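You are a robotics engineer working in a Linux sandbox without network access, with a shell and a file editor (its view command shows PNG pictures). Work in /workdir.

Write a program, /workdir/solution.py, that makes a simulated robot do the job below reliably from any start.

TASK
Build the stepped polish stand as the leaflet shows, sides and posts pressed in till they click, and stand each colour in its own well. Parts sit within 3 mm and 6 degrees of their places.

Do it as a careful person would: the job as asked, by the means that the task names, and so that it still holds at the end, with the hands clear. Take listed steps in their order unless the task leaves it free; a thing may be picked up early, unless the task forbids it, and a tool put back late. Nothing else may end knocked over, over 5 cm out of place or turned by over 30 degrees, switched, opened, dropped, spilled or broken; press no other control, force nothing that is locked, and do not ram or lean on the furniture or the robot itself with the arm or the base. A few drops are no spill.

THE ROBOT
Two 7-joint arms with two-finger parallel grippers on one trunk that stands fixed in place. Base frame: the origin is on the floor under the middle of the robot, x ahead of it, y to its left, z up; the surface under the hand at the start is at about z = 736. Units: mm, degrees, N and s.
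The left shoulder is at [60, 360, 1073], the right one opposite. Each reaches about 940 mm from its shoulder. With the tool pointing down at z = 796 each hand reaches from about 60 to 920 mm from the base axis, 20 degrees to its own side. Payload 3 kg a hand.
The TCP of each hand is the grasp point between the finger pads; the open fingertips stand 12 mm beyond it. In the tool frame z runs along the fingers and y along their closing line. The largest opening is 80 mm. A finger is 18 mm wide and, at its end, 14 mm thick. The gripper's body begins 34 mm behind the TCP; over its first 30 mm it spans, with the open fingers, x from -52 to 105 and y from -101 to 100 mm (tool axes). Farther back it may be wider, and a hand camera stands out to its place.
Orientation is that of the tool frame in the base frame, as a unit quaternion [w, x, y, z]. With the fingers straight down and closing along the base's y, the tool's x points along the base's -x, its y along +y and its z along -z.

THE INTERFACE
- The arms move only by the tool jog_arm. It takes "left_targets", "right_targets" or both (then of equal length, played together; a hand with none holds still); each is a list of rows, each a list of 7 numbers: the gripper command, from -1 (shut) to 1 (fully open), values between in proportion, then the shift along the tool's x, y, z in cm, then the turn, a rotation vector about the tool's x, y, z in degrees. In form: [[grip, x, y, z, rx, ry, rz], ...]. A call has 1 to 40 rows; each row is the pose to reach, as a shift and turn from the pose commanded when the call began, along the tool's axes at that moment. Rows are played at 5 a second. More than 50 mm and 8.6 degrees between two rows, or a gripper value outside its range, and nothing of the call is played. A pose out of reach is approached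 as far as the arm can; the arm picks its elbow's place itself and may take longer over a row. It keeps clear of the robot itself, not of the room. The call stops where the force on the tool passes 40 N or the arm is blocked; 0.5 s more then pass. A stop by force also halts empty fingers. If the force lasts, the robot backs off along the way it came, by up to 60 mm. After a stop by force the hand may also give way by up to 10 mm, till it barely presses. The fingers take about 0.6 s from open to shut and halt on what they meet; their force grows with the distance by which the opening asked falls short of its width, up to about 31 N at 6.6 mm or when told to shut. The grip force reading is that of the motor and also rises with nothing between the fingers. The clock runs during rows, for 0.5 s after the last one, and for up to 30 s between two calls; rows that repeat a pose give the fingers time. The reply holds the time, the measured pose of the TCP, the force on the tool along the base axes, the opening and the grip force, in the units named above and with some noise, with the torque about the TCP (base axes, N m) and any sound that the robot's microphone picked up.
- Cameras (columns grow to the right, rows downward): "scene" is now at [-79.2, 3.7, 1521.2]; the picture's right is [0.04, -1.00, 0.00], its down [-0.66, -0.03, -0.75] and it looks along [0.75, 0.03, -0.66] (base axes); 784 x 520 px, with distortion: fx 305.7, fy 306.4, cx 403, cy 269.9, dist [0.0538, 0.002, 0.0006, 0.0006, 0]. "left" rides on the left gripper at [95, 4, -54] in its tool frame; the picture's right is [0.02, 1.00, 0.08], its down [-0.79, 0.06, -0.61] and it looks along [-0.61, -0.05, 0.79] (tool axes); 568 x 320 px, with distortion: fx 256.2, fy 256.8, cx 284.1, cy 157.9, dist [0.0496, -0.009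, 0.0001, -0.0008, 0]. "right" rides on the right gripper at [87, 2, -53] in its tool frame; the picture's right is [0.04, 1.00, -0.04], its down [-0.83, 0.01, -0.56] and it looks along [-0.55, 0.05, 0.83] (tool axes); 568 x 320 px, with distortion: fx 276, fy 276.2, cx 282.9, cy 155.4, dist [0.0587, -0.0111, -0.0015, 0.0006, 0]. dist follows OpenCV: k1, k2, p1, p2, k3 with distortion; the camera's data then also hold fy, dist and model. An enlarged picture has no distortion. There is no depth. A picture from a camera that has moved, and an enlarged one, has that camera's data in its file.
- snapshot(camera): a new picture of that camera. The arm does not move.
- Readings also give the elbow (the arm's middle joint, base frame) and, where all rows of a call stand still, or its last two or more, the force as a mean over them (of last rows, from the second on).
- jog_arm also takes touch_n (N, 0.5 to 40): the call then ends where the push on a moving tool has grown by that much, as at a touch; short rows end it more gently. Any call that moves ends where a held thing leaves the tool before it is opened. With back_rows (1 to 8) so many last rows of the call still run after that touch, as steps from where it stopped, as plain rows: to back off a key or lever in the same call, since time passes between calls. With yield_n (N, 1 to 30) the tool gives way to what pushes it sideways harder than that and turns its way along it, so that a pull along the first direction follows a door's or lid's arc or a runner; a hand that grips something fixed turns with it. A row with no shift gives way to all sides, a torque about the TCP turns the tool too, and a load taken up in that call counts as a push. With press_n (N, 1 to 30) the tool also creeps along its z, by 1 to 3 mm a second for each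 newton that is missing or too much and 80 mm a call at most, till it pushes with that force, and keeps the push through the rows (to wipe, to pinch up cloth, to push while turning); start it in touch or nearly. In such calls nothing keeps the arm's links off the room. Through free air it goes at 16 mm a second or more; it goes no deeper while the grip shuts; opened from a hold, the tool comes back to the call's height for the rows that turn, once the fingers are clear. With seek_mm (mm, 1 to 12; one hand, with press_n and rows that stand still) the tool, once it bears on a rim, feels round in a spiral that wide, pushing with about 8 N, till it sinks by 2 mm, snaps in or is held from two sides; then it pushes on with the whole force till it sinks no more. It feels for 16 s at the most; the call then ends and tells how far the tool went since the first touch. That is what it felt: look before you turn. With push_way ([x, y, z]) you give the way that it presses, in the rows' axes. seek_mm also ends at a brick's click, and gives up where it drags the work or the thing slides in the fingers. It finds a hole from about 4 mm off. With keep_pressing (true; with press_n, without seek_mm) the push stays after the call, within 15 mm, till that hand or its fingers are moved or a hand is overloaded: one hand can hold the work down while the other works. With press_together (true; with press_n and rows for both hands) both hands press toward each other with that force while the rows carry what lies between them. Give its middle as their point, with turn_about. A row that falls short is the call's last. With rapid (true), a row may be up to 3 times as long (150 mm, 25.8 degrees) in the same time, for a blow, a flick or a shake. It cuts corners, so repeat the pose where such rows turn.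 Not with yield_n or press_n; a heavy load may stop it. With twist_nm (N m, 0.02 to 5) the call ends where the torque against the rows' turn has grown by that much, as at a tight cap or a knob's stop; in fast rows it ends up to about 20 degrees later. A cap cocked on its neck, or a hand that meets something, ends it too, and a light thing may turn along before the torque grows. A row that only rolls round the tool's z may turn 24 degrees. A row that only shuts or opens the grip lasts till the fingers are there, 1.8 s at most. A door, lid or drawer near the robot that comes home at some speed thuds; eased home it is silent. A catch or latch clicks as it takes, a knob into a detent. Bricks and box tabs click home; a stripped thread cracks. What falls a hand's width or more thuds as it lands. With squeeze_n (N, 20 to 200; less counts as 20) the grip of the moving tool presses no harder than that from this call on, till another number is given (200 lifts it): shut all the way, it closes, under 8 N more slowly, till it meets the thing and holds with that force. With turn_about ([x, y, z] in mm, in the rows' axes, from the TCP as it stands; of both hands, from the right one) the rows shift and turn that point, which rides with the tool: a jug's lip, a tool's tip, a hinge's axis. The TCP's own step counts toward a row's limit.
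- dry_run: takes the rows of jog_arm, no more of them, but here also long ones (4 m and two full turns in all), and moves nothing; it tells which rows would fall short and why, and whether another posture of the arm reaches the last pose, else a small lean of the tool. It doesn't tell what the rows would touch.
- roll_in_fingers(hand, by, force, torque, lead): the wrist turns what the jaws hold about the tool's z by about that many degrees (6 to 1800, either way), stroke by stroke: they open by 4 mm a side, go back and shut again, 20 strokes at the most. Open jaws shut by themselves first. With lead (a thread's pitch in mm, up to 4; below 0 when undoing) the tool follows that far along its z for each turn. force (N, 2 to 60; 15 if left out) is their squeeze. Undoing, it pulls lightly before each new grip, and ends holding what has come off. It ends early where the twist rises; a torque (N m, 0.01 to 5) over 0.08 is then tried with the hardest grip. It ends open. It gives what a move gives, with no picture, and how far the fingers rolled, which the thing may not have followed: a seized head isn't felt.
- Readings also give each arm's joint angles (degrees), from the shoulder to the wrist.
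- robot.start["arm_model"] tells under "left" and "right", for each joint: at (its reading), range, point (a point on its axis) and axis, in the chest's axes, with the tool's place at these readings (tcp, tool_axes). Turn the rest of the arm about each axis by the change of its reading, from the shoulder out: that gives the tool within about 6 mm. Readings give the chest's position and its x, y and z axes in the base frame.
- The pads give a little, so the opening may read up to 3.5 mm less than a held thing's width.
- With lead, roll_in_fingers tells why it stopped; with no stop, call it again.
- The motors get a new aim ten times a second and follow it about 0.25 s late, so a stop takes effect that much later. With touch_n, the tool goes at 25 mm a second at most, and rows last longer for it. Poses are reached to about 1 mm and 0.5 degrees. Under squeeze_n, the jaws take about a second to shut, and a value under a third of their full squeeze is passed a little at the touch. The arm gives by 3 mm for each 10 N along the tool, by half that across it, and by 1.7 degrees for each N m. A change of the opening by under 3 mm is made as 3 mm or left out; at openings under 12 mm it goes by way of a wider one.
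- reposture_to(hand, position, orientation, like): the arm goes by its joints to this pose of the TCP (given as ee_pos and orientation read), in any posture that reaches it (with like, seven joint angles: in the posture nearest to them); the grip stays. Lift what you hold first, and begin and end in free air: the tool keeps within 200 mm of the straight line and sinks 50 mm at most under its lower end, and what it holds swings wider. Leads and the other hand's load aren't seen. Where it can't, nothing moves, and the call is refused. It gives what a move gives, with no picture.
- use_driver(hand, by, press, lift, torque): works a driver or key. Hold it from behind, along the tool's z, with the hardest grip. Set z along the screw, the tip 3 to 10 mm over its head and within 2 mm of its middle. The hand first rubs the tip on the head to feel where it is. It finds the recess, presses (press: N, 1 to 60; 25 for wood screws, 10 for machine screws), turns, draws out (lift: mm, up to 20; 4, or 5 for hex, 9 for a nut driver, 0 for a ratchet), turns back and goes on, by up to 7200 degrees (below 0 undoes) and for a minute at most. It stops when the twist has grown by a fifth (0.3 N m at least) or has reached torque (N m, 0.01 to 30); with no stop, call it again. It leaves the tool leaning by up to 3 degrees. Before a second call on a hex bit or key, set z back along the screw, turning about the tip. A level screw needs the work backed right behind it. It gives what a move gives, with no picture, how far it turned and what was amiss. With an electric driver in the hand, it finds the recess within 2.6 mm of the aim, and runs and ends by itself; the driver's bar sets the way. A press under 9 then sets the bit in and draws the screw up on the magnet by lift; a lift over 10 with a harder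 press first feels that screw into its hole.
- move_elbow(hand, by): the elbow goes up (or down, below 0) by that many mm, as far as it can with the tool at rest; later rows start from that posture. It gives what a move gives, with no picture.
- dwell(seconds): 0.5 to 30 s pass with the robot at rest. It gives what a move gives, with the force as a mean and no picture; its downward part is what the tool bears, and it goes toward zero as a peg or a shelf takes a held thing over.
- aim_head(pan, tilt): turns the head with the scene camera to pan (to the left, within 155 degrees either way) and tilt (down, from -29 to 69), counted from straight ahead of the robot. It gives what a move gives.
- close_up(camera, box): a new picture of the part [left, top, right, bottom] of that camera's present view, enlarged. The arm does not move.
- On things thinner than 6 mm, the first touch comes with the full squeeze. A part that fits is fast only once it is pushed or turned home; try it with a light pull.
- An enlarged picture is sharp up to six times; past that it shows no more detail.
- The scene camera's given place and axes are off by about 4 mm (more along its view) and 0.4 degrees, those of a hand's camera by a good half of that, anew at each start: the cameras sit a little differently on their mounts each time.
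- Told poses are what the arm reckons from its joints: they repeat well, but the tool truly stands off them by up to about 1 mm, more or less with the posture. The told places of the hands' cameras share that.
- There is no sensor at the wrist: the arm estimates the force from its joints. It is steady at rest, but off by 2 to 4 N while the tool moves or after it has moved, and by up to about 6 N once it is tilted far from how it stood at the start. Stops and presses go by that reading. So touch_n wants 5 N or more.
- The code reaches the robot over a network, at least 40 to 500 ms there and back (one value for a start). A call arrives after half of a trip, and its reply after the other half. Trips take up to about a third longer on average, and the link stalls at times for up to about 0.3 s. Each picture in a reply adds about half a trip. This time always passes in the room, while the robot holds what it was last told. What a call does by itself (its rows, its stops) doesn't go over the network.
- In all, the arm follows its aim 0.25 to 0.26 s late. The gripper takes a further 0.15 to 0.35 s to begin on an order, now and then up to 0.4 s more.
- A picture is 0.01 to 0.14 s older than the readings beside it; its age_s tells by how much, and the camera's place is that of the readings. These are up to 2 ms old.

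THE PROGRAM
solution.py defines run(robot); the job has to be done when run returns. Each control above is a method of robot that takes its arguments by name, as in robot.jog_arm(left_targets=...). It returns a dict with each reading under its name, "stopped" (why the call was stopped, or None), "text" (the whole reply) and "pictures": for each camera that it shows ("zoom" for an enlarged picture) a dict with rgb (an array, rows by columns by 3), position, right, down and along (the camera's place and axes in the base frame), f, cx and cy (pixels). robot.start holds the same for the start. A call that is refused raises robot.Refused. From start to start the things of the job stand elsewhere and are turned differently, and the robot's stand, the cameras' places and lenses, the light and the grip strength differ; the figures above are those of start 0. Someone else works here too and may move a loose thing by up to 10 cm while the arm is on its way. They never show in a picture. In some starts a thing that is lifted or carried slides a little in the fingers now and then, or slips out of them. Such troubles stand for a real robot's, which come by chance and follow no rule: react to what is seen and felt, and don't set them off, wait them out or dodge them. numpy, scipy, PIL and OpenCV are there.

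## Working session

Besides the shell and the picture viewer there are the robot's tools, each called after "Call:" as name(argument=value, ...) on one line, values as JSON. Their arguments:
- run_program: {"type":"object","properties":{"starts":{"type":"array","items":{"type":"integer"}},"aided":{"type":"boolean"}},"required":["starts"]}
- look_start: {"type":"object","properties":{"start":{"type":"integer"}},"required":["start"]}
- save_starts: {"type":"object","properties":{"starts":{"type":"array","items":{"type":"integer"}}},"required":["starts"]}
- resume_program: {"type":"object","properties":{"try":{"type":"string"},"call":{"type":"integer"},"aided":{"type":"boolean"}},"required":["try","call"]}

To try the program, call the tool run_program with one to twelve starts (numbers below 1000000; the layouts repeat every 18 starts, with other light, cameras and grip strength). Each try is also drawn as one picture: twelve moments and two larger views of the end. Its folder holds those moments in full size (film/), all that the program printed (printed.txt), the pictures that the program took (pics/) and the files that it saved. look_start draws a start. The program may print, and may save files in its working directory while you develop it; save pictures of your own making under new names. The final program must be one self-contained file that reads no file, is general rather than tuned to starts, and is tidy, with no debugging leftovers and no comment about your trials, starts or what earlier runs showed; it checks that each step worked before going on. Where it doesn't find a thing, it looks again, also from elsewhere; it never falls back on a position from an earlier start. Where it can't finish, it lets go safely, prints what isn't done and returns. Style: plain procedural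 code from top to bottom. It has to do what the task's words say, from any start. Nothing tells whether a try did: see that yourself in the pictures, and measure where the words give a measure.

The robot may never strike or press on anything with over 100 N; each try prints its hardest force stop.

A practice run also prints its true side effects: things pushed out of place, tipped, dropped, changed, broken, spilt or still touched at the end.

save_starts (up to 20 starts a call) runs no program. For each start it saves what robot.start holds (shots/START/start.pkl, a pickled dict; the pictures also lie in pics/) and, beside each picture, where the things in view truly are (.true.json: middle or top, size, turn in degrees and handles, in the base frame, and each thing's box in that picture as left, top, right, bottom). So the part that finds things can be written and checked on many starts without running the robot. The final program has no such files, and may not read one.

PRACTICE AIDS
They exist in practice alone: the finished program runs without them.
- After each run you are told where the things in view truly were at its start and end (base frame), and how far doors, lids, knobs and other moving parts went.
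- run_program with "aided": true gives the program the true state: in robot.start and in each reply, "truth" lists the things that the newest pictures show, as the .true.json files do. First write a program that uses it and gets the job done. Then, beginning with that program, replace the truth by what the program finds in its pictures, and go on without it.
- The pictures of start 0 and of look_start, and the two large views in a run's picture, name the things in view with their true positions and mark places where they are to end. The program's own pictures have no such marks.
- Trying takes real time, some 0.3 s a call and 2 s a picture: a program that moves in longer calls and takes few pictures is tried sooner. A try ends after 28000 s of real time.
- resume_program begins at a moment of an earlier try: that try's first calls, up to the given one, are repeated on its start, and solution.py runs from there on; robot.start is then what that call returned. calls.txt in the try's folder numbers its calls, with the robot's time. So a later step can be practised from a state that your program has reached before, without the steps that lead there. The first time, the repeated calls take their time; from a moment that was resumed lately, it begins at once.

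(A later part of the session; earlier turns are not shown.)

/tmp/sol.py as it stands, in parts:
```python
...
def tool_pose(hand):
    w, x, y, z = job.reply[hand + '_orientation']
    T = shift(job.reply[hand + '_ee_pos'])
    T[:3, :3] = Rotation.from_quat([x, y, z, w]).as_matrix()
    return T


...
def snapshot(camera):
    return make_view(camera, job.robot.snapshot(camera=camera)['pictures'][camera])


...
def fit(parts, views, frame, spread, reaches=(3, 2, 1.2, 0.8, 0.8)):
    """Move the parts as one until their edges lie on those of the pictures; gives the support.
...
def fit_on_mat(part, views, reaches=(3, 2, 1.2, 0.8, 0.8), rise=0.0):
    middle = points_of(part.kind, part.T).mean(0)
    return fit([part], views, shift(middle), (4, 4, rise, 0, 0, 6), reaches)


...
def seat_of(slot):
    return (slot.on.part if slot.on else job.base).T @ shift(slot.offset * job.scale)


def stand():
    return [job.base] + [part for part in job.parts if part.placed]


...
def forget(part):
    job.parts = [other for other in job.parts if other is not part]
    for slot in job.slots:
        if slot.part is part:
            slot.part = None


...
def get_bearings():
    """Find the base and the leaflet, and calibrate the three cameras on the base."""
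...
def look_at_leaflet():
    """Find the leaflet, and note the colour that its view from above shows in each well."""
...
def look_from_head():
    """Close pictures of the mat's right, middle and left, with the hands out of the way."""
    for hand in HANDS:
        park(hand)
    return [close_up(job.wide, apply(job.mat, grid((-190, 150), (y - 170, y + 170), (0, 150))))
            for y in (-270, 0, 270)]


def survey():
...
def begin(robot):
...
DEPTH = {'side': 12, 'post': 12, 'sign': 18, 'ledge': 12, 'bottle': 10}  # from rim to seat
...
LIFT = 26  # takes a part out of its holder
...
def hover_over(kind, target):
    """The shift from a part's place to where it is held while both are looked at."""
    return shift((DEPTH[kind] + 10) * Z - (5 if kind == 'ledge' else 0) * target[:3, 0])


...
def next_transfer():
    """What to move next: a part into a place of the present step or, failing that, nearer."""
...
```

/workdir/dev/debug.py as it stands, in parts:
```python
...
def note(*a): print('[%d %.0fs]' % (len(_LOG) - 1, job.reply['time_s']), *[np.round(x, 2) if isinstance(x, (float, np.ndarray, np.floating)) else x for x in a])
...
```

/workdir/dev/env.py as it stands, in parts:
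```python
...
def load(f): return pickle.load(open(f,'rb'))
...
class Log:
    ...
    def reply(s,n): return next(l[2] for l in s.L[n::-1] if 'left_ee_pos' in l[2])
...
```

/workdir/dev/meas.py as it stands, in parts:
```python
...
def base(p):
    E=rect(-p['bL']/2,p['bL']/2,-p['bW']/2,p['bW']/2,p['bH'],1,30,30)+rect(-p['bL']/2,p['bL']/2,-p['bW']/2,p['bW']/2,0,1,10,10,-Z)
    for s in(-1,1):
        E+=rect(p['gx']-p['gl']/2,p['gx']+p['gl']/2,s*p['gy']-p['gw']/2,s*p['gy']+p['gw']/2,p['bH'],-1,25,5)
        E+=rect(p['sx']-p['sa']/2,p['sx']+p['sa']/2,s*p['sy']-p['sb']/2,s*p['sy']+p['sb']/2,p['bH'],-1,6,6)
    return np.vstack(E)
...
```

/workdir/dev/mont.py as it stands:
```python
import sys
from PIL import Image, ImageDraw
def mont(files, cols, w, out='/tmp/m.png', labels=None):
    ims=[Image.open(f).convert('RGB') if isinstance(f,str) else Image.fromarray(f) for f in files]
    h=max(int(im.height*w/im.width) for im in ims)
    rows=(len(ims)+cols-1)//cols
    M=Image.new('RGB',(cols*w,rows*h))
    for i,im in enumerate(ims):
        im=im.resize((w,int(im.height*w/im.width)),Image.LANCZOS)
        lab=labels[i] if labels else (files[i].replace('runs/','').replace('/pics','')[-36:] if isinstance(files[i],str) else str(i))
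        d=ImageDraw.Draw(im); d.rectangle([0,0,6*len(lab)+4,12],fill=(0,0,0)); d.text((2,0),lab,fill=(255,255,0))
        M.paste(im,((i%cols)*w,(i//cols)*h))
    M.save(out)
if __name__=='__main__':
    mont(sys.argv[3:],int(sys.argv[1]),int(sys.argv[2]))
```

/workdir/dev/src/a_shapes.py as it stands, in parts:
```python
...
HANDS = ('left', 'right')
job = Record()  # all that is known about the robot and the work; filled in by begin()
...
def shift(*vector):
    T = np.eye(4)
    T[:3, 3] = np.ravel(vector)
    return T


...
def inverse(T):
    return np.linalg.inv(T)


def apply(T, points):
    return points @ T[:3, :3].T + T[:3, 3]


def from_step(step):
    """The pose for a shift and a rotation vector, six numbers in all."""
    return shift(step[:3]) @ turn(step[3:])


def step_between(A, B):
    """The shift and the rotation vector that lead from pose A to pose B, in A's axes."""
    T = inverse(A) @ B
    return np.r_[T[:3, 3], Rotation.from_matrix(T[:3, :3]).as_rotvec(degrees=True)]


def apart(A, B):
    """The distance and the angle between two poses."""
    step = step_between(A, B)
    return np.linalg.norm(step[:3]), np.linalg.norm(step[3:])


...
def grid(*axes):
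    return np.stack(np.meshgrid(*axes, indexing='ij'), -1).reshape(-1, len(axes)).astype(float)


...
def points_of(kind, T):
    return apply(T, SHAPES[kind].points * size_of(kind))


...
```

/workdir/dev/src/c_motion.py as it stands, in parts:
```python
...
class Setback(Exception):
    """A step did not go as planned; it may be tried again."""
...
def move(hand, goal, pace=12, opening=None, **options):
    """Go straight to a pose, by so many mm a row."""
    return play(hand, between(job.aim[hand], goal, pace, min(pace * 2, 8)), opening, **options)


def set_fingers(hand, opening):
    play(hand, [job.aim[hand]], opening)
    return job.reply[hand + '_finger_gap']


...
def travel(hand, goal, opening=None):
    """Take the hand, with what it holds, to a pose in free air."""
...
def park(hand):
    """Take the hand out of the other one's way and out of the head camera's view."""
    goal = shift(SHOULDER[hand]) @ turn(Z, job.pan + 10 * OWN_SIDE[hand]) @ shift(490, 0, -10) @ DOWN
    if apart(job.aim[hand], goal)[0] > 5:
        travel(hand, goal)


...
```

```bash
cd /workdir/dev && cat src/c_motion.py src/d_survey.py src/e_plan.py
```

```text
# ---------------------------------------------------------------- the arms: reach and room

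SHOULDER = {'left': np.array([60.0, 360, 1073]), 'right': np.array([60.0, -360, 1073])}
OWN_SIDE = {'left': 1, 'right': -1}
OTHER = {'left': 'right', 'right': 'left'}
DOWN = turn(Y, 180)
AMPLE = 25  # more room than this is not looked for


class Setback(Exception):
    """A step did not go as planned; it may be tried again."""


def wrist_of(hand, T):
    """Where the last link ends, and where the wrist is when it points at the shoulder."""
    link = T[:3, 3] - 207 * T[:3, 2]
    inward = SHOULDER[hand] - link
    return link, link + 88 * unit(inward - (inward @ T[:3, 2]) * T[:3, 2])


def spare_reach(hand, T):
    return 719 - np.linalg.norm(wrist_of(hand, T)[1] - SHOULDER[hand])


def drawn_in(hand, T, by=0.0):
    """The pose, brought nearer to the shoulder by so much, and further if out of reach."""
    inward = (SHOULDER[hand] - T[:3, 3]) * (1, 1, 0)
    T = shift(np.clip(np.linalg.norm(inward) - 430, 0, by) * unit(inward)) @ T
    return shift(1.1 * max(0, 3 - spare_reach(hand, T)) * unit(inward)) @ T


def attitude(hand, T):
    """The tool's lean from upright, as a rotation vector, and its roll against the arm."""
    lean = unit(np.array([T[1, 2], -T[0, 2], 0])) * np.degrees(np.arccos(np.clip(-T[2, 2], -1, 1)))
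    yaw = bearing(-(turn(-lean) @ T)[:3, 0])
    middle = -45 * OWN_SIDE[hand]  # of the last joint's range
    return lean, wrapped(yaw - bearing(T[:3, 3] - SHOULDER[hand]) - middle)


def from_attitude(hand, position, lean, roll):
    yaw = roll + bearing(position - SHOULDER[hand]) - 45 * OWN_SIDE[hand]
    return shift(position) @ turn(lean) @ turn(Z, yaw) @ DOWN


def last_joint(hand, T):
    """How far the last joint stands from the middle of its range, with the elbow up."""
    reach = wrist_of(hand, T)[1] - SHOULDER[hand]
    length = np.linalg.norm(reach)
    droop = np.degrees(np.arccos(min(1, (length ** 2 + 393 ** 2 - 327 ** 2) / (786 * length)))) + 12
    droop *= min(1, 1.2 - max(0, reach @ T[:3, 2] / length))
    forearm = apply(turn(unit(np.cross(Z, reach)), droop), reach)
    return wrapped(bearing(-forearm @ T[:3, :3]) + 45 * OWN_SIDE[hand])


def strain(hand, T):
    """How near the arm is to the ends of its range at that pose; inf if beyond them."""
    spare = spare_reach(hand, T)
    if spare < 3:
        return np.inf
    roll = abs(last_joint(hand, T))
    return 3 * np.exp(-spare / 20) + (max(0, roll - 110) / 30) ** 2 if roll < 158 else np.inf


def obstacles(*left_out):
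    """Points on all known parts but those given."""
    parts = [p for p in job.parts if not any(p is q for q in left_out)]
    return np.vstack([np.zeros((1, 3))] + [points_of(p.kind, p.T) for p in parts])


def room_for(boxes, T, cloud):
    """The distance from boxes at that pose to the cloud's points and to the mat."""
    local = (cloud - T[:3, 3]) @ T[:3, :3]
    near = ((local > boxes[:, 0].min(0) - AMPLE) & (local < boxes[:, 1].max(0) + AMPLE)).all(1)
    lowest = T[2, 3] + (boxes * T[2, :3]).min(1).sum(1).min()
    return min(AMPLE, gap_to(boxes, local[near]), lowest - job.floor)


def clearance(hand, T, opening, cloud, load=None):
    """The room round the hand, the wrist and the load, which is a kind and its pose in the tool."""
    boxes = hand_boxes(hand, opening)
    boxes[6:] += [[-3], [3]]
    link, wrist = wrist_of(hand, T)
    sideways, forearm = np.cross(T[:3, 2], unit(wrist - link)), unit(SHOULDER[hand] - wrist)
    balls = np.array([link, link - 50 * T[:3, 2]] + [wrist + a * sideways + b * forearm
                                                     for a in (-65, 0, 65) for b in (0, 90)])
    squares = (cloud * cloud).sum(1) - 2 * balls @ cloud.T + (balls * balls).sum(1)[:, None]
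    room = min(room_for(boxes, T, cloud),
               min(np.sqrt(abs(squares.min())), balls[:, 2].min() - job.floor) - 62)
    return min(room, room_for(boxes_of(load[0]), T @ load[1], cloud)) if load else room


def between(A, B, distance, angle):
    """Poses on the straight way from A to B, at most so far apart; A itself is left out."""
    step = step_between(A, B)
    length, bend = apart(A, B)
    count = int(np.ceil(max(length / distance, bend / angle, 0.1)))
    return [A @ from_step(step * k / count) for k in range(1, count + 1)]


def swing(hand, A, B):
    """Poses from A to B that roll the way that the last joint allows."""
    (lean0, roll0), (lean1, roll1) = attitude(hand, A), attitude(hand, B)
    shares = np.linspace(0, 1, int(abs(roll1 - roll0) / 45) + 3)[1:]
    return [from_attitude(hand, A[:3, 3] + k * (B[:3, 3] - A[:3, 3]), lean0 + k * (lean1 - lean0),
                          roll0 + k * (roll1 - roll0)) for k in shares]


def route(hand, A, B, opening, cloud, load=None):
    """A clear way from A to B, up, in, across, out and down, as a list of legs; or None."""
    ends = [(T[:3, 3], clearance(hand, T, opening, cloud, load) - 1.5) for T in (A, B)]
    low = min(A[2, 3], B[2, 3])
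    options = itertools.product((0, 35, 70, 110, 150, 200, 260), (0, 70, 160), (0, 70, 160))
    options = sorted(options, key=lambda o: 2 * o[0] + o[1] + o[2])
    for wanted, (rise, back_a, back_b) in itertools.product((18, 7), options):
        a, b = (shift(0, 0, max(0, low + rise - T[2, 3])) @ T for T in (A, B))
        inner_a, inner_b = drawn_in(hand, a, back_a), drawn_in(hand, b, back_b)
        legs = [[drawn_in(hand, a)], [inner_a], swing(hand, inner_a, inner_b),
                [drawn_in(hand, b)], [B]]
        corners = [A] + [T for leg in legs for T in leg]
        poses = (T for P, Q in zip(corners, corners[1:]) for T in between(P, Q, 12, 5))
        if all(clearance(hand, T, opening, cloud, load)
               >= min(wanted, *(room + 0.06 * max(0, np.linalg.norm(T[:3, 3] - at) - 60)
                                for at, room in ends))
               and spare_reach(hand, T) > 2 for T in poses):
            return [leg for before, leg in zip([[A]] + legs, legs)
                    if len(leg) > 1 or apart(before[-1], leg[0])[0] > 0.01]
    return None


# ---------------------------------------------------------------- the arms: moving

def rows_for(hand, poses, opening):
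    steps = [step_between(job.aim[hand], T) for T in poses]
    return [[min(opening / 40 - 1, 1), *(s[:3] / 10).tolist(), *s[3:].tolist()] for s in steps]


def in_reach(hand, poses):
    try:
        reply = job.robot.dry_run(**{hand + '_targets': rows_for(hand, poses, job.opening[hand])})
    except job.robot.Refused:
        return False
    return 'fall short' not in reply['text']


def play(hand, poses, opening=None, **options):
    """Run the hand through poses that lie a row apart. Gives the text of the last reply."""
    if opening is not None:
        job.opening[hand] = float(opening)
    for first in range(0, len(poses), 40):
        batch = poses[first:first + 40]
        rows = rows_for(hand, batch, job.opening[hand])
        job.reply = job.robot.jog_arm(**{hand + '_targets': rows}, **options)
        job.aim[hand] = batch[-1]
        if job.reply['stopped'] or 'out of reach' in job.reply['text']:
            job.aim[hand] = tool_pose(hand)
            raise Setback(job.reply['stopped'] or 'the %s arm fell short' % hand)
    return job.reply['text']


def move(hand, goal, pace=12, opening=None, **options):
    """Go straight to a pose, by so many mm a row."""
    return play(hand, between(job.aim[hand], goal, pace, min(pace * 2, 8)), opening, **options)


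def set_fingers(hand, opening):
    play(hand, [job.aim[hand]], opening)
    return job.reply[hand + '_finger_gap']


def follow(hand, legs, opening=None):
    poses = [job.aim[hand]]
    for leg in legs:
        for T in leg:
            poses += between(poses[-1], T, 32, 8)
        poses.append(poses[-1])  # a pause, so that the corner is not cut
    play(hand, poses[1:], opening)
    distance, angle = apart(job.aim[hand], tool_pose(hand))
    if distance > 6 or angle > 3:
        raise Setback('the %s hand did not arrive' % hand)


def travel(hand, goal, opening=None):
    """Take the hand, with what it holds, to a pose in free air."""
    held = job.held if job.held and job.held.hand == hand else None
    width = job.reply[hand + '_finger_gap'] if opening is None else opening
    legs = route(hand, job.aim[hand], goal, width, obstacles(held and held.part),
                 held and (held.part.kind, held.hold))
    if legs is None:
        raise Setback('there is no clear way for the %s hand' % hand)
    follow(hand, legs, opening)


def park(hand):
    """Take the hand out of the other one's way and out of the head camera's view."""
    goal = shift(SHOULDER[hand]) @ turn(Z, job.pan + 10 * OWN_SIDE[hand]) @ shift(490, 0, -10) @ DOWN
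    if apart(job.aim[hand], goal)[0] > 5:
        travel(hand, goal)


def viewpoint(hand, point, roll, height):
    """A pose, that high over a point, from which the hand's camera looks at it."""
    outward = unit((point - SHOULDER[hand]) * (1, 1, 0))
    T = from_attitude(hand, point + height * Z, 18 * np.cross(outward, Z), roll)
    camera = T @ job.mount[hand]
    aimed_at = camera[:3, 3] + camera[:3, 2] * (point[2] - camera[2, 3]) / camera[2, 2]
    return drawn_in(hand, drawn_in(hand, shift(point - aimed_at) @ T), 15)


# ---------------------------------------------------------------- the stand and its places

KIT = {'ledge': 3, 'sign': 1, 'bottle': 12, 'side': 2, 'post': 2}


def leaflet_steps():
    """The places to fill, as one list for each step of the leaflet."""
    def slot(name, kind, *offset, on=None):
        return Record(name=name, kind=kind, offset=np.array(offset, float), on=on, part=None,
                      colour=None)

    ends, tiers = (('left', 1), ('right', -1)), ('bottom', 'middle', 'top')
    sides = [slot(end + ' side', 'side', GROOVE_X, s * GROOVE_Y, SEAT_FLOOR) for end, s in ends]
    posts = [slot(end + ' post', 'post', SOCKET_X, s * SOCKET_Y, SEAT_FLOOR) for end, s in ends]
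    sign = [slot('sign', 'sign', SOCKET_X, 0, SEAT_FLOOR + FORK_FLOOR)]
    ledges = [slot(tier + ' ledge', 'ledge', GROOVE_X + x, 0, SEAT_FLOOR + z)
              for tier, (x, z) in zip(tiers, STEPS)]
    rows = [[slot('bottle %d of the %s' % (k + 1, ledge.name), 'bottle', 0, y, WELL_FLOOR, on=ledge)
             for k, y in enumerate(WELLS_Y)] for ledge in ledges[::-1]]
    return [sides, posts, sign, ledges] + rows


def seat_of(slot):
    return (slot.on.part if slot.on else job.base).T @ shift(slot.offset * job.scale)


def stand():
    return [job.base] + [part for part in job.parts if part.placed]


def loose(kinds=KIT):
    return [part for part in job.parts if part.kind in kinds and not part.placed]


def forget(part):
    job.parts = [other for other in job.parts if other is not part]
    for slot in job.slots:
        if slot.part is part:
            slot.part = None


def on_mat(x, y, z=0.0):
    return apply(job.mat, np.array([x, y, z]))


# ---------------------------------------------------------------- getting to know the work

def look_at(hand, point, roll, height):
    park(OTHER[hand])
    travel(hand, viewpoint(hand, point, -roll * OWN_SIDE[hand], height), 80)
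    return snapshot(hand)


def get_bearings():
    """Find the base and the leaflet, and calibrate the three cameras on the base."""
    for hand in HANDS:
        park(hand)
    job.parts, job.wide = [], snapshot('scene')
    job.base, view = find_base(job.wide)
    if job.base is None:
        raise Setback('the base was not found')
    job.parts, job.mat = [job.base], job.base.T
    look_at_leaflet()
    views = [look_at(hand, on_mat(0, 0), roll, 240) for hand in HANDS for roll in (115, -75)]
    if calibrate(job.base, [view] + views) < 0.7:
        raise Setback('the pictures of the base do not agree')
    job.mat = job.base.T
    job.grasps = {kind: grasps_of(kind) for kind in KIT}


def colour_of(part, points, views):
    """The colour that the head's camera sees at points of a part; None if they are hidden."""
    for view in views:
        pixels = project(view, points)
        seen = in_picture(view, pixels) & ~hidden(points, view, part)
        if view.camera == 'scene' and seen.mean() > 0.6:
            return np.median(view.image[cells(view, pixels[seen])], 0)
    return None


def disc(radius):
    return np.vstack([ring(0, 0, 0, share * radius, 10)[:, :3] for share in (0.3, 0.65, 1)])


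def look_at_leaflet():
    """Find the leaflet, and note the colour that its view from above shows in each well."""
    view = close_up(job.wide, np.array([on_mat(130, -370), on_mat(130, 370), on_mat(420, 0, 280)]))
    job.parts = [part for part in job.parts if part.kind != 'leaflet']
    leaflet = find_leaflet(view)
    if leaflet is None:
        raise Setback('the leaflet was not found')
    job.parts.append(leaflet)
    for slot in job.slots:
        if slot.on and slot.colour is None and loose():
            x, y, _ = (slot.on.offset + slot.offset + disc(5)).T
            slot.colour = colour_of(leaflet, apply(leaflet.T, on_chart(x, y)), [view])


def look_from_head():
    """Close pictures of the mat's right, middle and left, with the hands out of the way."""
    for hand in HANDS:
        park(hand)
    return [close_up(job.wide, apply(job.mat, grid((-190, 150), (y - 170, y + 170), (0, 150))))
            for y in (-270, 0, 270)]


def survey():
    views = look_from_head()
    views += [look_at(hand, on_mat(0, 270 * OWN_SIDE[hand]), 30, 260) for hand in HANDS]
    for kind, count in KIT.items():
        find(kind, views, count - sum(p.kind == kind for p in job.parts), False)
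    for bottle in loose(['bottle']):
        bottle.colour = colour_of(bottle, apply(bottle.T, (disc(6) + CAP_TOP * Z) * job.scale), views)
    park('right')
    look_at_leaflet()
    job.floor = job.base.T[2, 3] - 3


def shades(things):
    """Tinge and lightness of the things' colours, each against that of all; nan if not seen."""
    logs = np.log([[np.nan] * 3 if thing.colour is None else thing.colour + 12 for thing in things])
    logs -= np.nanmean(logs, 0)
    light = logs.mean(1, keepdims=True)
    return np.c_[(logs - light) / np.nanstd(logs - light), light / np.nanstd(light)]


def parts_for(slot):
    """The loose parts that belong in a place."""
    if slot.kind != 'bottle':
        return loose([slot.kind])
    wells, bottles = ([x for x in things if x.kind == 'bottle'] for things in (job.slots, job.parts))
    unlike = np.nan_to_num(((shades(wells)[:, None] - shades(bottles)) ** 2).sum(-1))
    return [bottles[b] for w, b in zip(*linear_sum_assignment(unlike))
            if wells[w] is slot and not bottles[b].placed]


def begin(robot):
    vars(job).clear()
    job.robot, job.reply, job.pan = robot, robot.start, robot.start['head pan, tilt'][0]
    job.correction = {camera: np.eye(4) for camera in ('scene',) + HANDS}
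    job.aim = {hand: tool_pose(hand) for hand in HANDS}
    job.opening = {hand: 80.0 for hand in HANDS}
    job.mount = {hand: inverse(tool_pose(hand)) @ camera_pose(robot.start['pictures'][hand])
                 for hand in HANDS}
    job.parts, job.held, job.base, job.grasps, job.scale = [], None, None, None, 1.0
    job.steps = leaflet_steps()
    job.slots = sum(job.steps, [])
    job.floor = 940  # nothing on the table is taller; it becomes the mat once the parts are known


# ---------------------------------------------------------------- planning a transfer

DEPTH = {'side': 12, 'post': 12, 'sign': 18, 'ledge': 12, 'bottle': 10}  # from rim to seat
SYMMETRY = {'side': 1, 'post': 2, 'sign': 1, 'ledge': 2, 'bottle': 24}
GIVE = {'side': (X, 2.5), 'post': (Z, 4), 'sign': (Y, 4)}  # half a part's play in its holder
LIFT = 26  # takes a part out of its holder


def grasp_choices(kind, tilt):
    """Where the fingers can close on a part, with the tool so much tilted about their line.

    Each is the TCP's place, the tool's yaw, the width held, the room that the open fingers
    need beside it, how poor a hold it is, and whether the part can be seated that way.
    """
    s, (sin, cos) = job.scale, (np.sin(np.radians(tilt)), np.cos(np.radians(tilt)))
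    tips = 12 * cos + 9 * abs(sin)  # how far the fingers reach below the TCP
    if kind == 'side':
        return ([((0, 0, z * s), yaw, 9 * s, 8, cost, abs(tilt) <= 35)
                 for z, cost in ((47, 0), (52, 0.5)) for yaw in (0, 180)]
                + [((47 * s, 0, 79 * s), yaw, 47 * s, 6, 0.5, False) for yaw in (90, 270)])
    if kind == 'post':
        return [((0, 0, z * s), yaw, 16 * s, 12, 0, abs(tilt) <= 40)
                for z in (158, 135) for yaw in (0, 90)]
    if kind == 'sign':
        return [((0, y * s, 46 * s), yaw, 5 * s, 20, abs(y) / 50, abs(tilt) <= 40)
                for y in range(-90, 91, 30) for yaw in (90, 270)]
    if kind == 'bottle':
        return [((0, 0, 66 * s), 0, 17.3 * s, 6, 0, True)]
    across = [((0, y * s, tips + 1.5), 90, 44 * s, 8, abs(y) / 40, True)
              for y in (0, -30, 30, -60, 60, -102, 102)]
    web = 42 * s - 2 * np.sqrt((15.5 * s) ** 2 - 81)  # with a finger in each of two wells
    return across + [((8 * sin, 0, WELL_FLOOR * s + tips + 0.7), 0, web, 9, 1 + abs(tilt) / 15, True)
                     ] * (abs(tilt) <= 20)


def grasps_of(kind):
    """All the grasps that leave room between the part and the hand's body."""
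    own, found = points_of(kind, np.eye(4)), []
    for hand, tilt in itertools.product(HANDS, range(-60, 61, 10 if kind == 'bottle' else 5)):
        for point, yaw, width, margin, cost, seats in grasp_choices(kind, tilt):
            T = shift(point) @ turn(Z, yaw) @ turn(Y, 180 + tilt)
            foot = inverse(T @ job.mount[hand])[:3, 3]
            seats = seats and (kind != 'post' or abs(foot[1] / foot[2]) < 0.48)
            if gap_to(hand_boxes(hand, width)[6:], apply(inverse(T), own)) > 3:
                found.append(Record(hand=hand, T=T, width=width, opening=width + margin,
                                    cost=cost + (tilt / 45) ** 2, seats=seats))
    return found


def holds_at(kind, T, cloud, choices, taking=False):
    """For each of the chosen grasps, the two easiest ways to hold a part at that pose.

    A way is a spin of the part: one that leaves it as it is or, when it is taken, one that the
    closing fingers may give it.
    """
    spins = [(turn(Z, 360 * k / SYMMETRY[kind]), 0) for k in range(SYMMETRY[kind])]
    if taking and kind in GIVE:
        axis, play = GIVE[kind]
        spins = [(spin @ turn(axis, k * play), 1.2 * abs(k)) for spin, _ in spins for k in range(-2, 3)]
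    table = {}
    for index in choices:
        grasp, ways = job.grasps[kind][index], []
        for spin, cost in spins:
            cost += grasp.cost / 2 + strain(grasp.hand, T @ spin @ grasp.T)
            room = cost < np.inf and clearance(grasp.hand, T @ spin @ grasp.T, grasp.opening, cloud)
            if room > 1:
                ways.append(Record(cost=cost + 5 / room, spin=spin,
                                   opening=grasp.opening + np.clip(room - 3, 0, 3)))
        if ways:
            table[index] = sorted(ways, key=lambda way: way.cost)[:2]
    return table


def ways_to_take(part, cloud):
    return holds_at(part.kind, part.T, cloud, range(len(job.grasps[part.kind])), True)


def ways_to_seat(slot, cloud):
    choices = [index for index, grasp in enumerate(job.grasps[slot.kind]) if grasp.seats]
    return holds_at(slot.kind, seat_of(slot), cloud, choices)


def transfers(part, takes, target, puts, slot=None, extra=0.0):
    """The transfers of a part whose grasp suits both ends."""
    return [Record(part=part, grasp=job.grasps[part.kind][index], take=take, put=put, slot=slot,
                   target=target, cost=take.cost + put.cost + extra)
            for index in takes if index in puts for take in takes[index] for put in puts[index]]


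def resting_places(kind, cloud):
    """Free, level places near the robot: in front of the base, or on it."""
    boxes, places = boxes_of(kind), []
    yaws = range(0, 360 // SYMMETRY[kind], 30)
    for x, y, yaw in itertools.product((-148, -122, -62, -20), (-50, 0, 50), yaws):
        T = shift(job.scale * np.array([x, y, BASE_TOP if x > -92 else 0])) @ turn(Z, yaw)
        xs, ys, _ = points_of(kind, T).T / job.scale
        level = max(-xs.min(), abs(ys).max()) < 88 and xs.max() < 60 if x > -92 else xs.min() > -160
        above = cloud[cloud[:, 2] > (job.base.T @ T)[2, 3] + 2]
        if level and gap_to(boxes, apply(inverse(job.base.T @ T), above)) > 7:
            places.append(job.base.T @ T)
    return places


def detours(part, slot, later):
    """Transfers of a part to a place from which it can be seated among the later obstacles."""
    cloud, found = obstacles(part), []
    takes, seats = ways_to_take(part, cloud), ways_to_seat(slot, later)
    for T in resting_places(part.kind, later) if takes and seats else ():
        onward = transfers(part, holds_at(part.kind, T, later, easiest(seats)), None, seats)
        if onward:
            puts = holds_at(part.kind, T, cloud, easiest(takes))
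            found += transfers(part, takes, T, puts, extra=min(plan.cost for plan in onward))
    return found


def easiest(table):
    return sorted(table, key=lambda index: table[index][0].cost)[:10]


def standoff(hand, T, opening, cloud, own):
    """The shift that takes the open hand from a grasp straight out into the clear; or None."""
    both, back, best = np.vstack([cloud, own]), -T[:3, 2], (0.5, None)
    for way in (back, unit(back + Z), Z, unit(back * (1, 1, 0.4))):
        way = unit(way - (way @ T[:3, 1]) * T[:3, 1])
        for distance in (40, 55, 75):
            out = shift(distance * way) @ T
            if spare_reach(hand, out) > 3 and clearance(hand, out, opening, own) > 12:
                rooms = [clearance(hand, P, opening, both) for P in between(T, out, 5, 5)]
                merit = min(rooms) * (1 + min(rooms[-1], 12) / 12)
                if merit > 1.15 * best[0]:
                    best = merit, shift(distance * way)
                break
    return best[1]


def hover_over(kind, target):
    """The shift from a part's place to where it is held while both are looked at."""
    return shift((DEPTH[kind] + 10) * Z - (5 if kind == 'ledge' else 0) * target[:3, 0])


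def workable(plan):
    """Complete a transfer with its ways in and out; False if the hand can't go all the way."""
    part, grasp, hand = plan.part, plan.grasp, plan.grasp.hand
    cloud, load = obstacles(part), (part.kind, inverse(grasp.T))
    first, last = part.T @ plan.take.spin @ grasp.T, plan.target @ plan.put.spin @ grasp.T
    lifted, hover = shift(LIFT * Z) @ first, hover_over(part.kind, plan.target) @ last
    if any(spare_reach(hand, T) < 2 or clearance(hand, T, grasp.width, cloud) < 0.5
           for T in between(first, lifted, 9, 5) + between(last, hover, 8, 5)):
        return False
    plan.way_in = standoff(hand, first, plan.take.opening, cloud, points_of(part.kind, part.T))
    plan.way_out = standoff(hand, last, plan.put.opening, cloud, points_of(part.kind, plan.target))
    if plan.way_in is None or plan.way_out is None:
        return False
    carry = route(hand, lifted, hover, grasp.width, cloud, load)
    come = carry and route(hand, job.aim[hand], plan.way_in @ first, plan.take.opening, obstacles())
    if not come:
        return False
    park(OTHER[hand])
    return in_reach(hand, sum(come, []) + [first, lifted] + sum(carry, []) + [last, plan.way_out @ last])


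def choose(plans):
    plans = sorted(plans, key=lambda plan: plan.cost)
    return next((plan for plan in plans[:20] + plans[20:200:6] if workable(plan)), None)


def direct(part, slot, cloud):
    return transfers(part, ways_to_take(part, cloud), seat_of(slot), ways_to_seat(slot, cloud), slot)


def next_transfer():
    """What to move next: a part into a place of the present step or, failing that, nearer."""
    sign = next(slot for slot in job.slots if slot.kind == 'sign')
    if len(stand()) == 1:
        for part in parts_for(sign):  # the sides and posts may bar the way to it
            later = np.vstack([obstacles(part)] + [points_of(slot.kind, seat_of(slot))
                                                   for slot in job.steps[0] + job.steps[1]])
            if not any(plan.cost < 6 for plan in direct(part, sign, later)):
                plan = choose(detours(part, sign, later))
                if plan:
                    return plan
    step = next(step for step in job.steps if any(slot.part is None for slot in step))
    empty = [slot for slot in step if slot.part is None]
    for search, slot in itertools.product((direct, detours), empty[:1] if step is job.steps[3] else empty):
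        plan = choose(sum((search(part, slot, obstacles(part)) for part in parts_for(slot)), []))
        if plan:
            return plan
    raise Setback('no way was found to fetch the ' + empty[0].name)
```

```bash
cd /workdir/dev && cat build.py debug.py env.py t11.py exp012.py; ls ../runs | tail -30; ls ../shots
```

```text
import glob,sys
def source(): return ''.join(open(f).read() for f in sorted(glob.glob('/workdir/dev/src/*.py')))
if __name__=='__main__':
    s=source()
    for a in sys.argv[1:]: s+='\n\n'+open(f'/workdir/dev/{a}.py').read()
    open('/workdir/solution.py','w').write(s); print(len(s.split('\n')),'lines')
import pickle, time as _time, traceback
np.set_printoptions(precision=2, suppress=True, linewidth=200)
_LOG = []; _SNAP = {}
class _Spy:
    def __init__(s, robot): s._r = robot; s.start = robot.start; s.Refused = robot.Refused; s._keep('start', {}, robot.start)
    def _keep(s, name, kw, r):
        r = dict(r); r['pictures'] = {c: {k: v for k, v in p.items() if k != 'rgb'} for c, p in r.get('pictures', {}).items()}
        _LOG.append((name, kw, r))
    def __getattr__(s, name):
        def call(**kw):
            if name in ('snapshot', 'close_up'): _snap()
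            r = getattr(s._r, name)(**kw); s._keep(name, kw, r); return r
        return call
def _snap():
    _SNAP[len(_LOG)] = pickle.dumps({k: (Record(**dict(vars(v), rgb=None, image=None, edge_distance=None)) if k == 'wide' else v) for k, v in vars(job).items() if k not in ('robot', 'reply')})
def note(*a): print('[%d %.0fs]' % (len(_LOG) - 1, job.reply['time_s']), *[np.round(x, 2) if isinstance(x, (float, np.ndarray, np.floating)) else x for x in a])
_run = run
def run(robot):
    t = _time.process_time()
    try: _run(_Spy(robot))
    except Exception: print(traceback.format_exc())
    finally:
        pickle.dump((_LOG, _SNAP), open('log.pkl', 'wb')); print('cpu', round(_time.process_time() - t)); print(' ' * 3000)
import sys,pickle,time; sys.path.insert(0,'/workdir/dev')
from build import source
open('/tmp/sol.py','w').write(source())
exec(compile(source(),'/tmp/sol.py','exec'),globals())
from mont import mont
np.set_printoptions(precision=2,suppress=True,linewidth=200)
def load(f): return pickle.load(open(f,'rb'))
def draw(view,parts=None,k=1):
    im=cv2.resize(np.clip(view.rgb,0,255).astype(np.uint8),None,fx=k,fy=k,interpolation=cv2.INTER_CUBIC)
    for p in parts or job.parts:
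        pts,ac,off,px=measure(p,view,.8); ok=abs(np.nan_to_num(off,nan=9))<np.hypot(.8*px,.4)
        for u,o in zip(project(view,pts),ok): cv2.circle(im,tuple(int(v) for v in np.rint(((u+.5)*k-.5)*8)),10,(0,255,0) if o else (0,80,255),-1,cv2.LINE_AA,3)
    return im
def xya(T): return np.r_[T[:3,3],bearing(T[:3,0])]
import glob
from PIL import Image
class Log:
    "a logged run: Log(dir).view(i) gives the view of the i-th picture call"
    def __init__(s,d):
        d='/workdir/runs/'+d; s.L,s.S=load(d+'/log.pkl'); s.files=[f for f in sorted(glob.glob(d+'/pics/*.png')) if '/000_' not in f]
        s.pics=[i for i,l in enumerate(s.L) if i and l[2].get('pictures')]; s.d=d
        s.files.sort(key=lambda f:int(f.split('/')[-1].split('_')[0]))
        s.start=s.L[0][2]; s.Refused=Exception
    def reply(s,n): return next(l[2] for l in s.L[n::-1] if 'left_ee_pos' in l[2])
    def restore(s,i):
        import io
        n=s.pics[i]; vars(job).update(pickle.loads(s.S[n])); job.reply=s.reply(n)
    def view(s,i):
        n=s.pics[i]; job.reply=s.reply(n); name,kw,r=s.L[n]
        p=dict(next(iter(r['pictures'].values()))); p['rgb']=np.array(Image.open(s.files[i]).convert('RGB'))
        return make_view(kw['camera'],p)
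from env import *
import env
def show(p):
    g=p.grasp; first=p.part.T@p.take.spin@g.T; last=p.target@p.put.spin@g.T
    return f"{p.part.kind[:4]}{'' if p.slot else '>'}:{g.hand[0]}{p.cost:.1f}/t{np.degrees(np.arccos(-g.T[2,2])):.0f}"+('' if p.part.kind=='bottle' else f"/w{g.width:.0f}/y{g.T[1,3]:.0f}/r{spare_reach(g.hand,first):.0f},{spare_reach(g.hand,last):.0f}")
def fake_park(h): job.aim[h]=shift(SHOULDER[h]) @ turn(Z, job.pan + 10 * OWN_SIDE[h]) @ shift(490, 0, -10) @ DOWN
env.park=fake_park; env.in_reach=lambda h,P:len(P)<=40
if __name__=='__main__':
  N=int(sys.argv[1])
  for st in sys.argv[2:]:
    vars(job).update(load(f'jobs/job{st}.pkl')); job.floor=job.base.T[2,3]-3; print('==',st,round(xya(job.base.T)[3]),end=' ')
    job.steps=leaflet_steps(); job.slots=sum(job.steps,[]); job.grasps={k:grasps_of(k) for k in KIT}
    for h in HANDS: fake_park(h)
    rng=np.random.default_rng(int(st)); C=rng.uniform(20,200,(12,3))
    for x,c in zip(job.slots[8:],C): x.colour=c
    for x,c in zip(loose(['bottle']),rng.permutation(C)): x.colour=c
    t=time.time(); n=0
    while len(stand())<=N and n<30:
        n+=1
        try: p=next_transfer()
        except Setback as e: print('FAIL',e,end=''); break
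        print(show(p),end=' '); p.part.T=p.target; job.aim[p.grasp.hand]=p.way_out@p.target@p.put.spin@p.grasp.T
        if p.slot: p.slot.part=p.part; p.part.placed=True
    print(f' {time.time()-t:.0f}s',flush=True)
import numpy as np, pickle, time
from scipy.spatial.transform import Rotation as Rot
S = {}
def R_of(q): return Rot.from_quat([q[1], q[2], q[3], q[0]]).as_matrix()
def q_of(R):
    q = Rot.from_matrix(R).as_quat(); return [q[3], q[0], q[1], q[2]]
def pose(h):
    r = S['r']; return np.array(r[h+'_ee_pos'], float), R_of(r[h+'_orientation'])
def Rz(a): return Rot.from_euler('z', a, degrees=True).as_matrix()
def Ry(a): return Rot.from_euler('y', a, degrees=True).as_matrix()
def Rx(a): return Rot.from_euler('x', a, degrees=True).as_matrix()
DOWN = np.diag([-1., 1, -1])
def rows_to(h, p, R, g, n=None):
    p0, R0 = S.get('aim'+h) or pose(h); S['aim'+h]=(np.array(p,float),R)
    d = R0.T @ (np.array(p, float)-p0); w = Rot.from_matrix(R0.T @ R).as_rotvec(degrees=True)
    if n is None: n = int(max(1, np.ceil(np.linalg.norm(d)/40), np.ceil(np.linalg.norm(w)/8)))
    return [[g, *(d*k/n/10), *(w*k/n)] for k in range(1, n+1)]
def go(h, p, R, g=1, **kw):
    r = S['robot'].jog_arm(**{h+'_targets': rows_to(h, p, R, g)}, **kw)
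    S['r'] = r
    print('go', h, np.round(p,1), '->', r[h+'_ee_pos'], r['stopped'], r[h+'_joint angles'], list(r['pictures']))
    return r
N=[0]
def keep(name, pic):
    pickle.dump(pic, open(name+'.pkl','wb'))
def tool(az, tilt, flip=False):
    """tool pointing toward azimuth az, tilt from vertical; flip: camera on the upper side"""
    return Rz(az)@Ry(-tilt)@DOWN@(Rz(180) if flip else np.eye(3))
def shot(name, cam, box=None):
    robot=S['robot']
    r=robot.snapshot(camera=cam) if box is None else robot.close_up(camera=cam,box=[int(b) for b in box])
    p=dict(r['pictures'][cam if box is None else 'zoom']); p['cam']=cam
    p['reading']={k:v for k,v in r.items() if k not in('pictures','text')}
    keep(name,p); return p
def proj(pic,P):
    d=np.atleast_2d(P)-pic['position']; z=d@pic['along']; x=d@pic['right']/z; y=d@pic['down']/z
    k=pic['dist']; r2=x*x+y*y; g=1+k[0]*r2+k[1]*r2*r2
    return np.c_[pic['cx']+pic['f']*x*g, pic['cy']+pic['fy']*y*g]
def zoom(name,pic,P,k):
    H,W=pic['rgb'].shape[:2]; u,v=proj(pic,P)[0]; w,h=W/k/2,H/k/2
    u=np.clip(u,w,W-w); v=np.clip(v,h,H-h)
    return shot(name,pic['cam'],[u-w,v-h,u+w,v+h])
def rep(tag,h='right'):
    r=S['r']; extra=[l for l in r['text'].split('\n') if not any(w in l for w in ('ee_pos','orientation','force:','moment','finger_','joint','elbow','chest ','head pan'))]
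    print(tag,r[h+'_ee_pos'],r[h+'_orientation'],'F',r[h+'_force'],'M',r[h+'_moment'],'gap',r[h+'_finger_gap'],r[h+'_finger_force'],extra)
def mv(p,R,g,n=None,hold=0,h='right',tag='',**kw):
    rows=rows_to(h,p,R,g,n); rows+=[rows[-1]]*hold
    S['r']=S['robot'].jog_arm(**{h+'_targets':rows},**kw); q,Q=pose(h)
    if S['r']['stopped']: S['aim'+h]=None
    print(tag,'err',np.round(q-p,2),np.round(Rot.from_matrix(Q@R.T).as_rotvec(degrees=True),2),end=' '); rep('',h)


def path(poses,g,tag='',h='right',**kw):
    p0,R0=S.get('aim'+h) or pose(h); S['aim'+h]=poses[-1]
    rows=[[g,*(R0.T@(p-p0)/10),*Rot.from_matrix(R0.T@R).as_rotvec(degrees=True)] for p,R in poses]
    S['r']=S['robot'].jog_arm(**{h+'_targets':rows},**kw); q,Q=pose(h); p,R=poses[-1]
    if S['r']['stopped']: S['aim'+h]=None
    print(tag,'err',np.round(q-p,2),np.round(Rot.from_matrix(Q@R.T).as_rotvec(degrees=True),2),end=' '); rep('',h)
def corner(B,seat,G,gp,half,sg,ang,tag):
    c=np.array([half[0]*sg[0],half[1]*sg[1],0]); sg3=np.array([*sg,0.])
    def P(inset,depth,kx,ky):
        T=Ry(sg[0]*ang[0]*kx)@Rx(-sg[1]*ang[1]*ky)
        return seat+B@(c-sg3*inset+[0,0,11.2-depth]+T@(gp-c)),B@T@G
    def seq(a,b,n): return [P(*(np.array(a)+(np.array(b)-a)*k/n)) for k in range(1,n+1)]
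    k0,k1,k2,k3,k4,k5=(2,-6,1,1),(2,1.8,1,1),(-1.3,2.6,1,1),(-1.3,4.5,1 if ang[0]<5 else 0,0),(-1,5,0,0),(0,8,0,0)
    path(seq((0,-8,0,0),k0,3),-1,tag+' tilt'); path(seq(k0,k1,4),-1,'  dip'); path(seq(k1,k2,4),-1,'  slide'); path(seq(k2,k3,8),-1,'  unroll'); path(seq(k3,k4,4)+seq(k4,k5,3),-1,'  level')
def run(robot):
    S['robot']=robot; S['r']=robot.start
    s=.932; z0=742.55; up=np.array([0,0,1.]); G=tool(0,25,True); gp=np.array([0,0,47])*s
    B=Rz(2.46); R=B@G; p=np.array([750.2,35.4,z0])+B@(np.array([-14,-100,8])*s+gp)
    S['aimright']=(p+18*up,R); sc=shot('sc','scene')
    for e in ((1,1,.5),(-1,-1,-.5),(1,-1,.5),(-1,1,-.5),(0,0,0)):
        seat=np.array([750.7+e[0],35.4+e[1],z0])+B@(np.array([-14,-100,8])*s); C=Rz(2.46+e[2])
        if e!=(1,1,.5): mv(p+19*up,R,-1,3)
        corner(C,seat,G,gp,(70.3*s,4.4*s),(-1,1),(2.5,14),str(e)); p=seat+C@gp; R=C@G
    for d in (0,3,6,8,10,12,14,16,18,20,5,0):
        mv(p-up*d,R,-1,tag=f'd{d}')
    mv(p,R,-.4); mv(p+160*up,R,-.4); mv([700,-200,1000],Rz(-90)@tool(0,0,True),0)
    G=tool(0,0,False); gp=np.array([0,0,160])*s
    G=tool(0,15,False)
    R=Rz(100.5)@G; p=np.array([786.7,-320.9,z0])+gp
    mv(p+100*up,R,0); mv(p,R,0,8); mv(p,R,-1,tag='close'); shot('held1','right'); mv(p+110*up,R,-1); mv([740,-30,1000],B@G,-1)
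    R=B@G; p=np.array([750.2,35.4,z0])+B@(np.array([74,-70,8])*s+gp)
    mv(p+[-40,20,50],R,-1); mv(p+19*up,R,-1,6); shot('hover1','right'); zoom('hoverS',sc,p-120*up,6)
    for e in ((1,1,2),(-1,-1,-2),(0,0,0)):
        seat=np.array([750.7+e[0],35.4+e[1],z0])+B@(np.array([74,-70,8])*s); C=Rz(2.46+e[2])
        mv(p+19*up,R,-1,3)
        corner(C,seat,G,gp,(7.85*s,7.85*s),(-1,-1),(8,8),str(e)); p=seat+C@gp; R=C@G
    for d in (0,3,6,8,10,12,14,16,18,20,5,0,-3,-6):
        mv(p-up*d,R,-1,tag=f'd{d}')
    mv(p,R,-1); mv(p,R,0); mv(p+[-20,0,60],R,0);  mv([660,-220,950],DOWN,0); zoom('endS',sc,p-120*up,6)
    print(' '*3000)
004_start9
005_start0
006_start0
007_start0
008_start0
009_start0
010_start0
011_start0
012_start0
013_start0
013_start6
013_start8
014_start13
014_start14
014_start15
014_start16
014_start17
014_start8
015_start0
015_start1
015_start10
015_start11
015_start12
015_start2
015_start3
015_start5
015_start6
015_start7
015_start8
015_start9
0
1
10
1000
11
12
13
14
15
16
17
18
2
24
3
36
4
42
5
6
7
8
9
999996
```

View /workdir/start0/pics/000_scene.png

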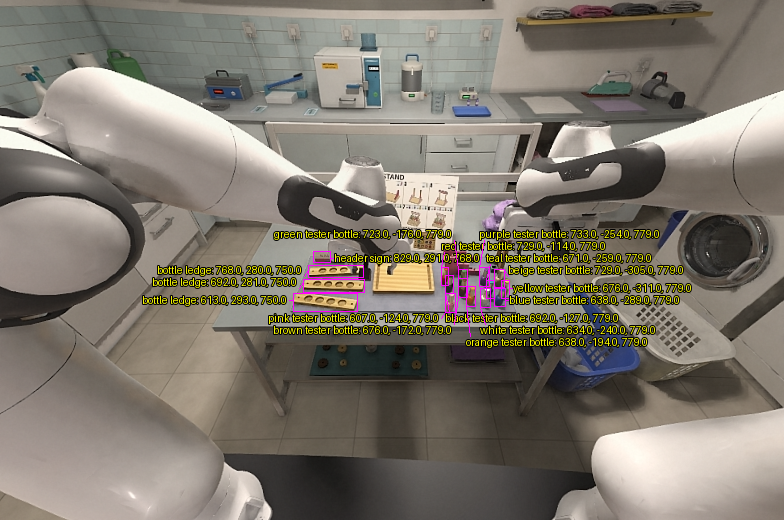

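```bash
cd /workdir/dev && cat > src/f_work.py <<'EOF'


# ---------------------------------------------------------------- moving a part

CLICKS = ('side', 'post')
PLAY = {'side': 0.5, 'post': 0.5, 'sign': 1.5, 'ledge': 1.3, 'bottle': 0.9}  # at the rim, each way


def steer(hand, goal, points, **options):
    """Go slowly to a pose, and correct by the readings until the points are where they belong."""
    for _ in range(3):
        move(hand, goal, 5, **options)
        job.aim[hand] = tool_pose(hand)
        off = abs(apply(job.aim[hand] @ inverse(goal), points) - points).max(0)
        note('steer', off)
        if max(off * (1, 1, 0.5)) < 0.25:
            break


def feel_grip():
    """Make sure that the held part is still between the fingers, and bring its pose up to date."""
    held = job.held
    held.part.T = tool_pose(held.hand) @ held.hold
    if abs(job.reply[held.hand + '_finger_gap'] - held.width) > 3:
        job.held = None
        forget(held.part)
        raise Setback('the %s is not in the fingers' % held.part.kind)


def pick(plan):
    part, grasp, hand = plan.part, plan.grasp, plan.grasp.hand
    expected, grip = part.T, plan.take.spin @ grasp.T
    travel(hand, plan.way_in @ expected @ grip, plan.take.opening)
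    score = fit_on_mat(part, [snapshot(hand)])
    note('pick look', score, step_between(expected, part.T))
    if score < 0.45 or apart(expected, part.T)[0] > 5:
        forget(part)
        raise Setback('the %s is no longer where it was' % part.kind)
    goal = part.T @ grip
    move(hand, plan.way_in @ goal)
    steer(hand, goal, goal[None, :3, 3], touch_n=9)
    gap = set_fingers(hand, 0)
    slack = step_between(tool_pose(hand), goal)
    note('gap', gap, grasp.width, 'slack', slack, job.reply[hand + '_force'])
    job.held = Record(hand=hand, part=part, width=grasp.width,
                      hold=from_step(slack * (1, 0, 1, 0, 1, 0)) @ inverse(grasp.T))
    feel_grip()
    move(hand, shift(LIFT * Z) @ job.aim[hand], 5)
    note('lifted', job.reply[hand + '_finger_gap'], job.reply[hand + '_force'])
    feel_grip()


def look_in_hand(view):
    """See how the held part lies in the fingers."""
    held, tool = job.held, tool_pose(job.held.hand)
    seen = held.part
    score = fit([seen], [view], tool, (0.5, 0.1, 0.5, 0.1, 0.5, 0.1))
    note('in hand', score, step_between(np.eye(4), inverse(tool) @ seen.T @ inverse(held.hold)),
         'foot', step_between(tool @ held.hold, seen.T))
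    seen.T = tool @ held.hold


def look_at_stand(view, slot):
    """Bring the poses of the stand, and of the parts that bear the place, up to date."""
    before = job.base.T
    score = fit(stand(), [view], job.base.T, (3, 3, 0, 0, 0, 1))
    note('stand', score, step_between(before, job.base.T))
    if score < 0.45:
        raise Setback('the stand is no longer where it was')
    if slot and slot.on:
        before = slot.on.part.T
        score = fit([slot.on.part], [view], before, (0.5, 0.5, 0, 0, 0, 0.3), (1.2, 0.8))
        note('ledge', score, step_between(before, slot.on.part.T))


def lower(hand, by, pace):
    """Lower the hand's aim by so much; gives how far the hand stays behind."""
    move(hand, shift(-by * Z) @ job.aim[hand], pace)
    note('lower', by, step_between(job.aim[hand], tool_pose(hand))[3:], tool_pose(hand)[:3, 3] - job.aim[hand][:3, 3], job.reply[hand + '_force'], [l for l in job.reply['text'].split('\n') if 'heard' in l])
    return tool_pose(hand)[2, 3] - job.aim[hand][2, 3]


def thread_in(target):
    """Feel the held part past the rim of its place, and take it down to the seat."""
    hand, kind = job.held.hand, job.held.part.kind
    depth, goal = DEPTH[kind] * job.scale, target @ inverse(job.held.hold)
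    foot = points_of(kind, target)
    foot = foot[foot[:, 2] < target[2, 3] + 1]
    nudges = sorted(grid(*[range(-2, 3)] * 2, [0]), key=np.linalg.norm)[:21]
    for nudge in nudges:
        above = shift(target[:3, :3] @ nudge * 1.5 * PLAY[kind] + (depth + 2) * Z)
        steer(hand, above @ goal, apply(above, foot))
        if lower(hand, 5.5, 1) < 1.5:
            note('in at', nudge)
            if lower(hand, depth - 3.5, 2) > 3:
                raise Setback('the %s jams' % kind)
            return
        snapshot(hand)
        lower(hand, -5.5, 3)
    raise Setback('the %s does not go in' % kind)


def press_home():
    """Press harder by stages until the part clicks, and ease off again."""
    hand = job.held.hand
    seated, at_rest = job.aim[hand], job.reply[hand + '_force'][2]
    for by in (6, 4, 3, 3, 3, 3, 2, 2):
        if 'snap' in job.reply['text'] or job.reply[hand + '_force'][2] - at_rest > 31:
            break
        lower(hand, by, 2)
    clicked = 'snap' in job.reply['text']
    move(hand, seated, 4)
    if not clicked:
        raise Setback('the %s did not click' % job.held.part.kind)


def place(plan):
    part, slot, hand = plan.part, plan.slot, plan.grasp.hand
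    travel(hand, hover_over(part.kind, plan.target) @ plan.target @ plan.put.spin @ inverse(job.held.hold))
    feel_grip()
    view = snapshot(hand)
    look_in_hand(view)
    if slot:
        look_at_stand(view, slot)
        target = seat_of(slot)
        thread_in(target @ plan.put.spin)
        if part.kind in CLICKS:
            press_home()
        slot.part, part.placed = part, True
    else:
        target = plan.target
        goal = shift(2 * Z) @ target @ plan.put.spin @ inverse(job.held.hold)
        steer(hand, goal, goal[None, :3, 3])
        lower(hand, 2.8, 1)
    part.T, job.held = target, None
    set_fingers(hand, plan.put.opening)
    move(hand, plan.way_out @ job.aim[hand], 6)
    view = snapshot(hand)
    if slot:
        look_at_stand(view, None)
    before = part.T
    score = fit([part], [view], before, (1, 1, 0.3, 0.5, 0.5, 0.5))
    note('after', score, step_between(before, part.T))
    part.T = before


def run(robot):
    begin(robot)
    get_bearings()
    survey()
    note('scale', job.scale * 100, len(job.parts))
    while any(slot.part is None for slot in job.slots):
        plan = next_transfer()
        g = plan.grasp
        note('PLAN', plan.slot.name if plan.slot else 'stage ' + plan.part.kind, g.hand, 'cost', plan.cost, 'at', g.T[:3, 3], 'tilt', np.degrees(np.arccos(-g.T[2, 2])), 'w', g.width)
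        pick(plan)
        place(plan)
        if plan.slot and any(slot.on and slot.colour is None for slot in job.slots):
            look_from_head()
            look_at_leaflet()
    for hand in HANDS:
        park(hand)
EOF
python3 - <<'EOF'
import re
p='/workdir/dev/src/c_motion.py'; s=open(p).read()
s=s.replace("""    distance, angle = apart(job.aim[hand], tool_pose(hand))
    if distance > 6 or angle > 3:
""","""    job.aim[hand] = tool_pose(hand)
    distance, angle = apart(job.aim[hand], poses[-1])
    if distance > 6 or angle > 3:
""")
open(p,'w').write(s)
p='/workdir/dev/debug.py'; s=open(p).read()
s=s.replace("('robot', 'reply')","('robot', 'reply', 'grasps')")
open(p,'w').write(s)
p='/workdir/dev/env.py'; s=open(p).read()
s=s.replace("def load(f)","def note(*a): print(*[np.round(x,2) if isinstance(x,(float,np.ndarray,np.floating)) else x for x in a])\ndef load(f)")
open(p,'w').write(s)
EOF
python3 build.py debug
```

```text
1405 lines
```

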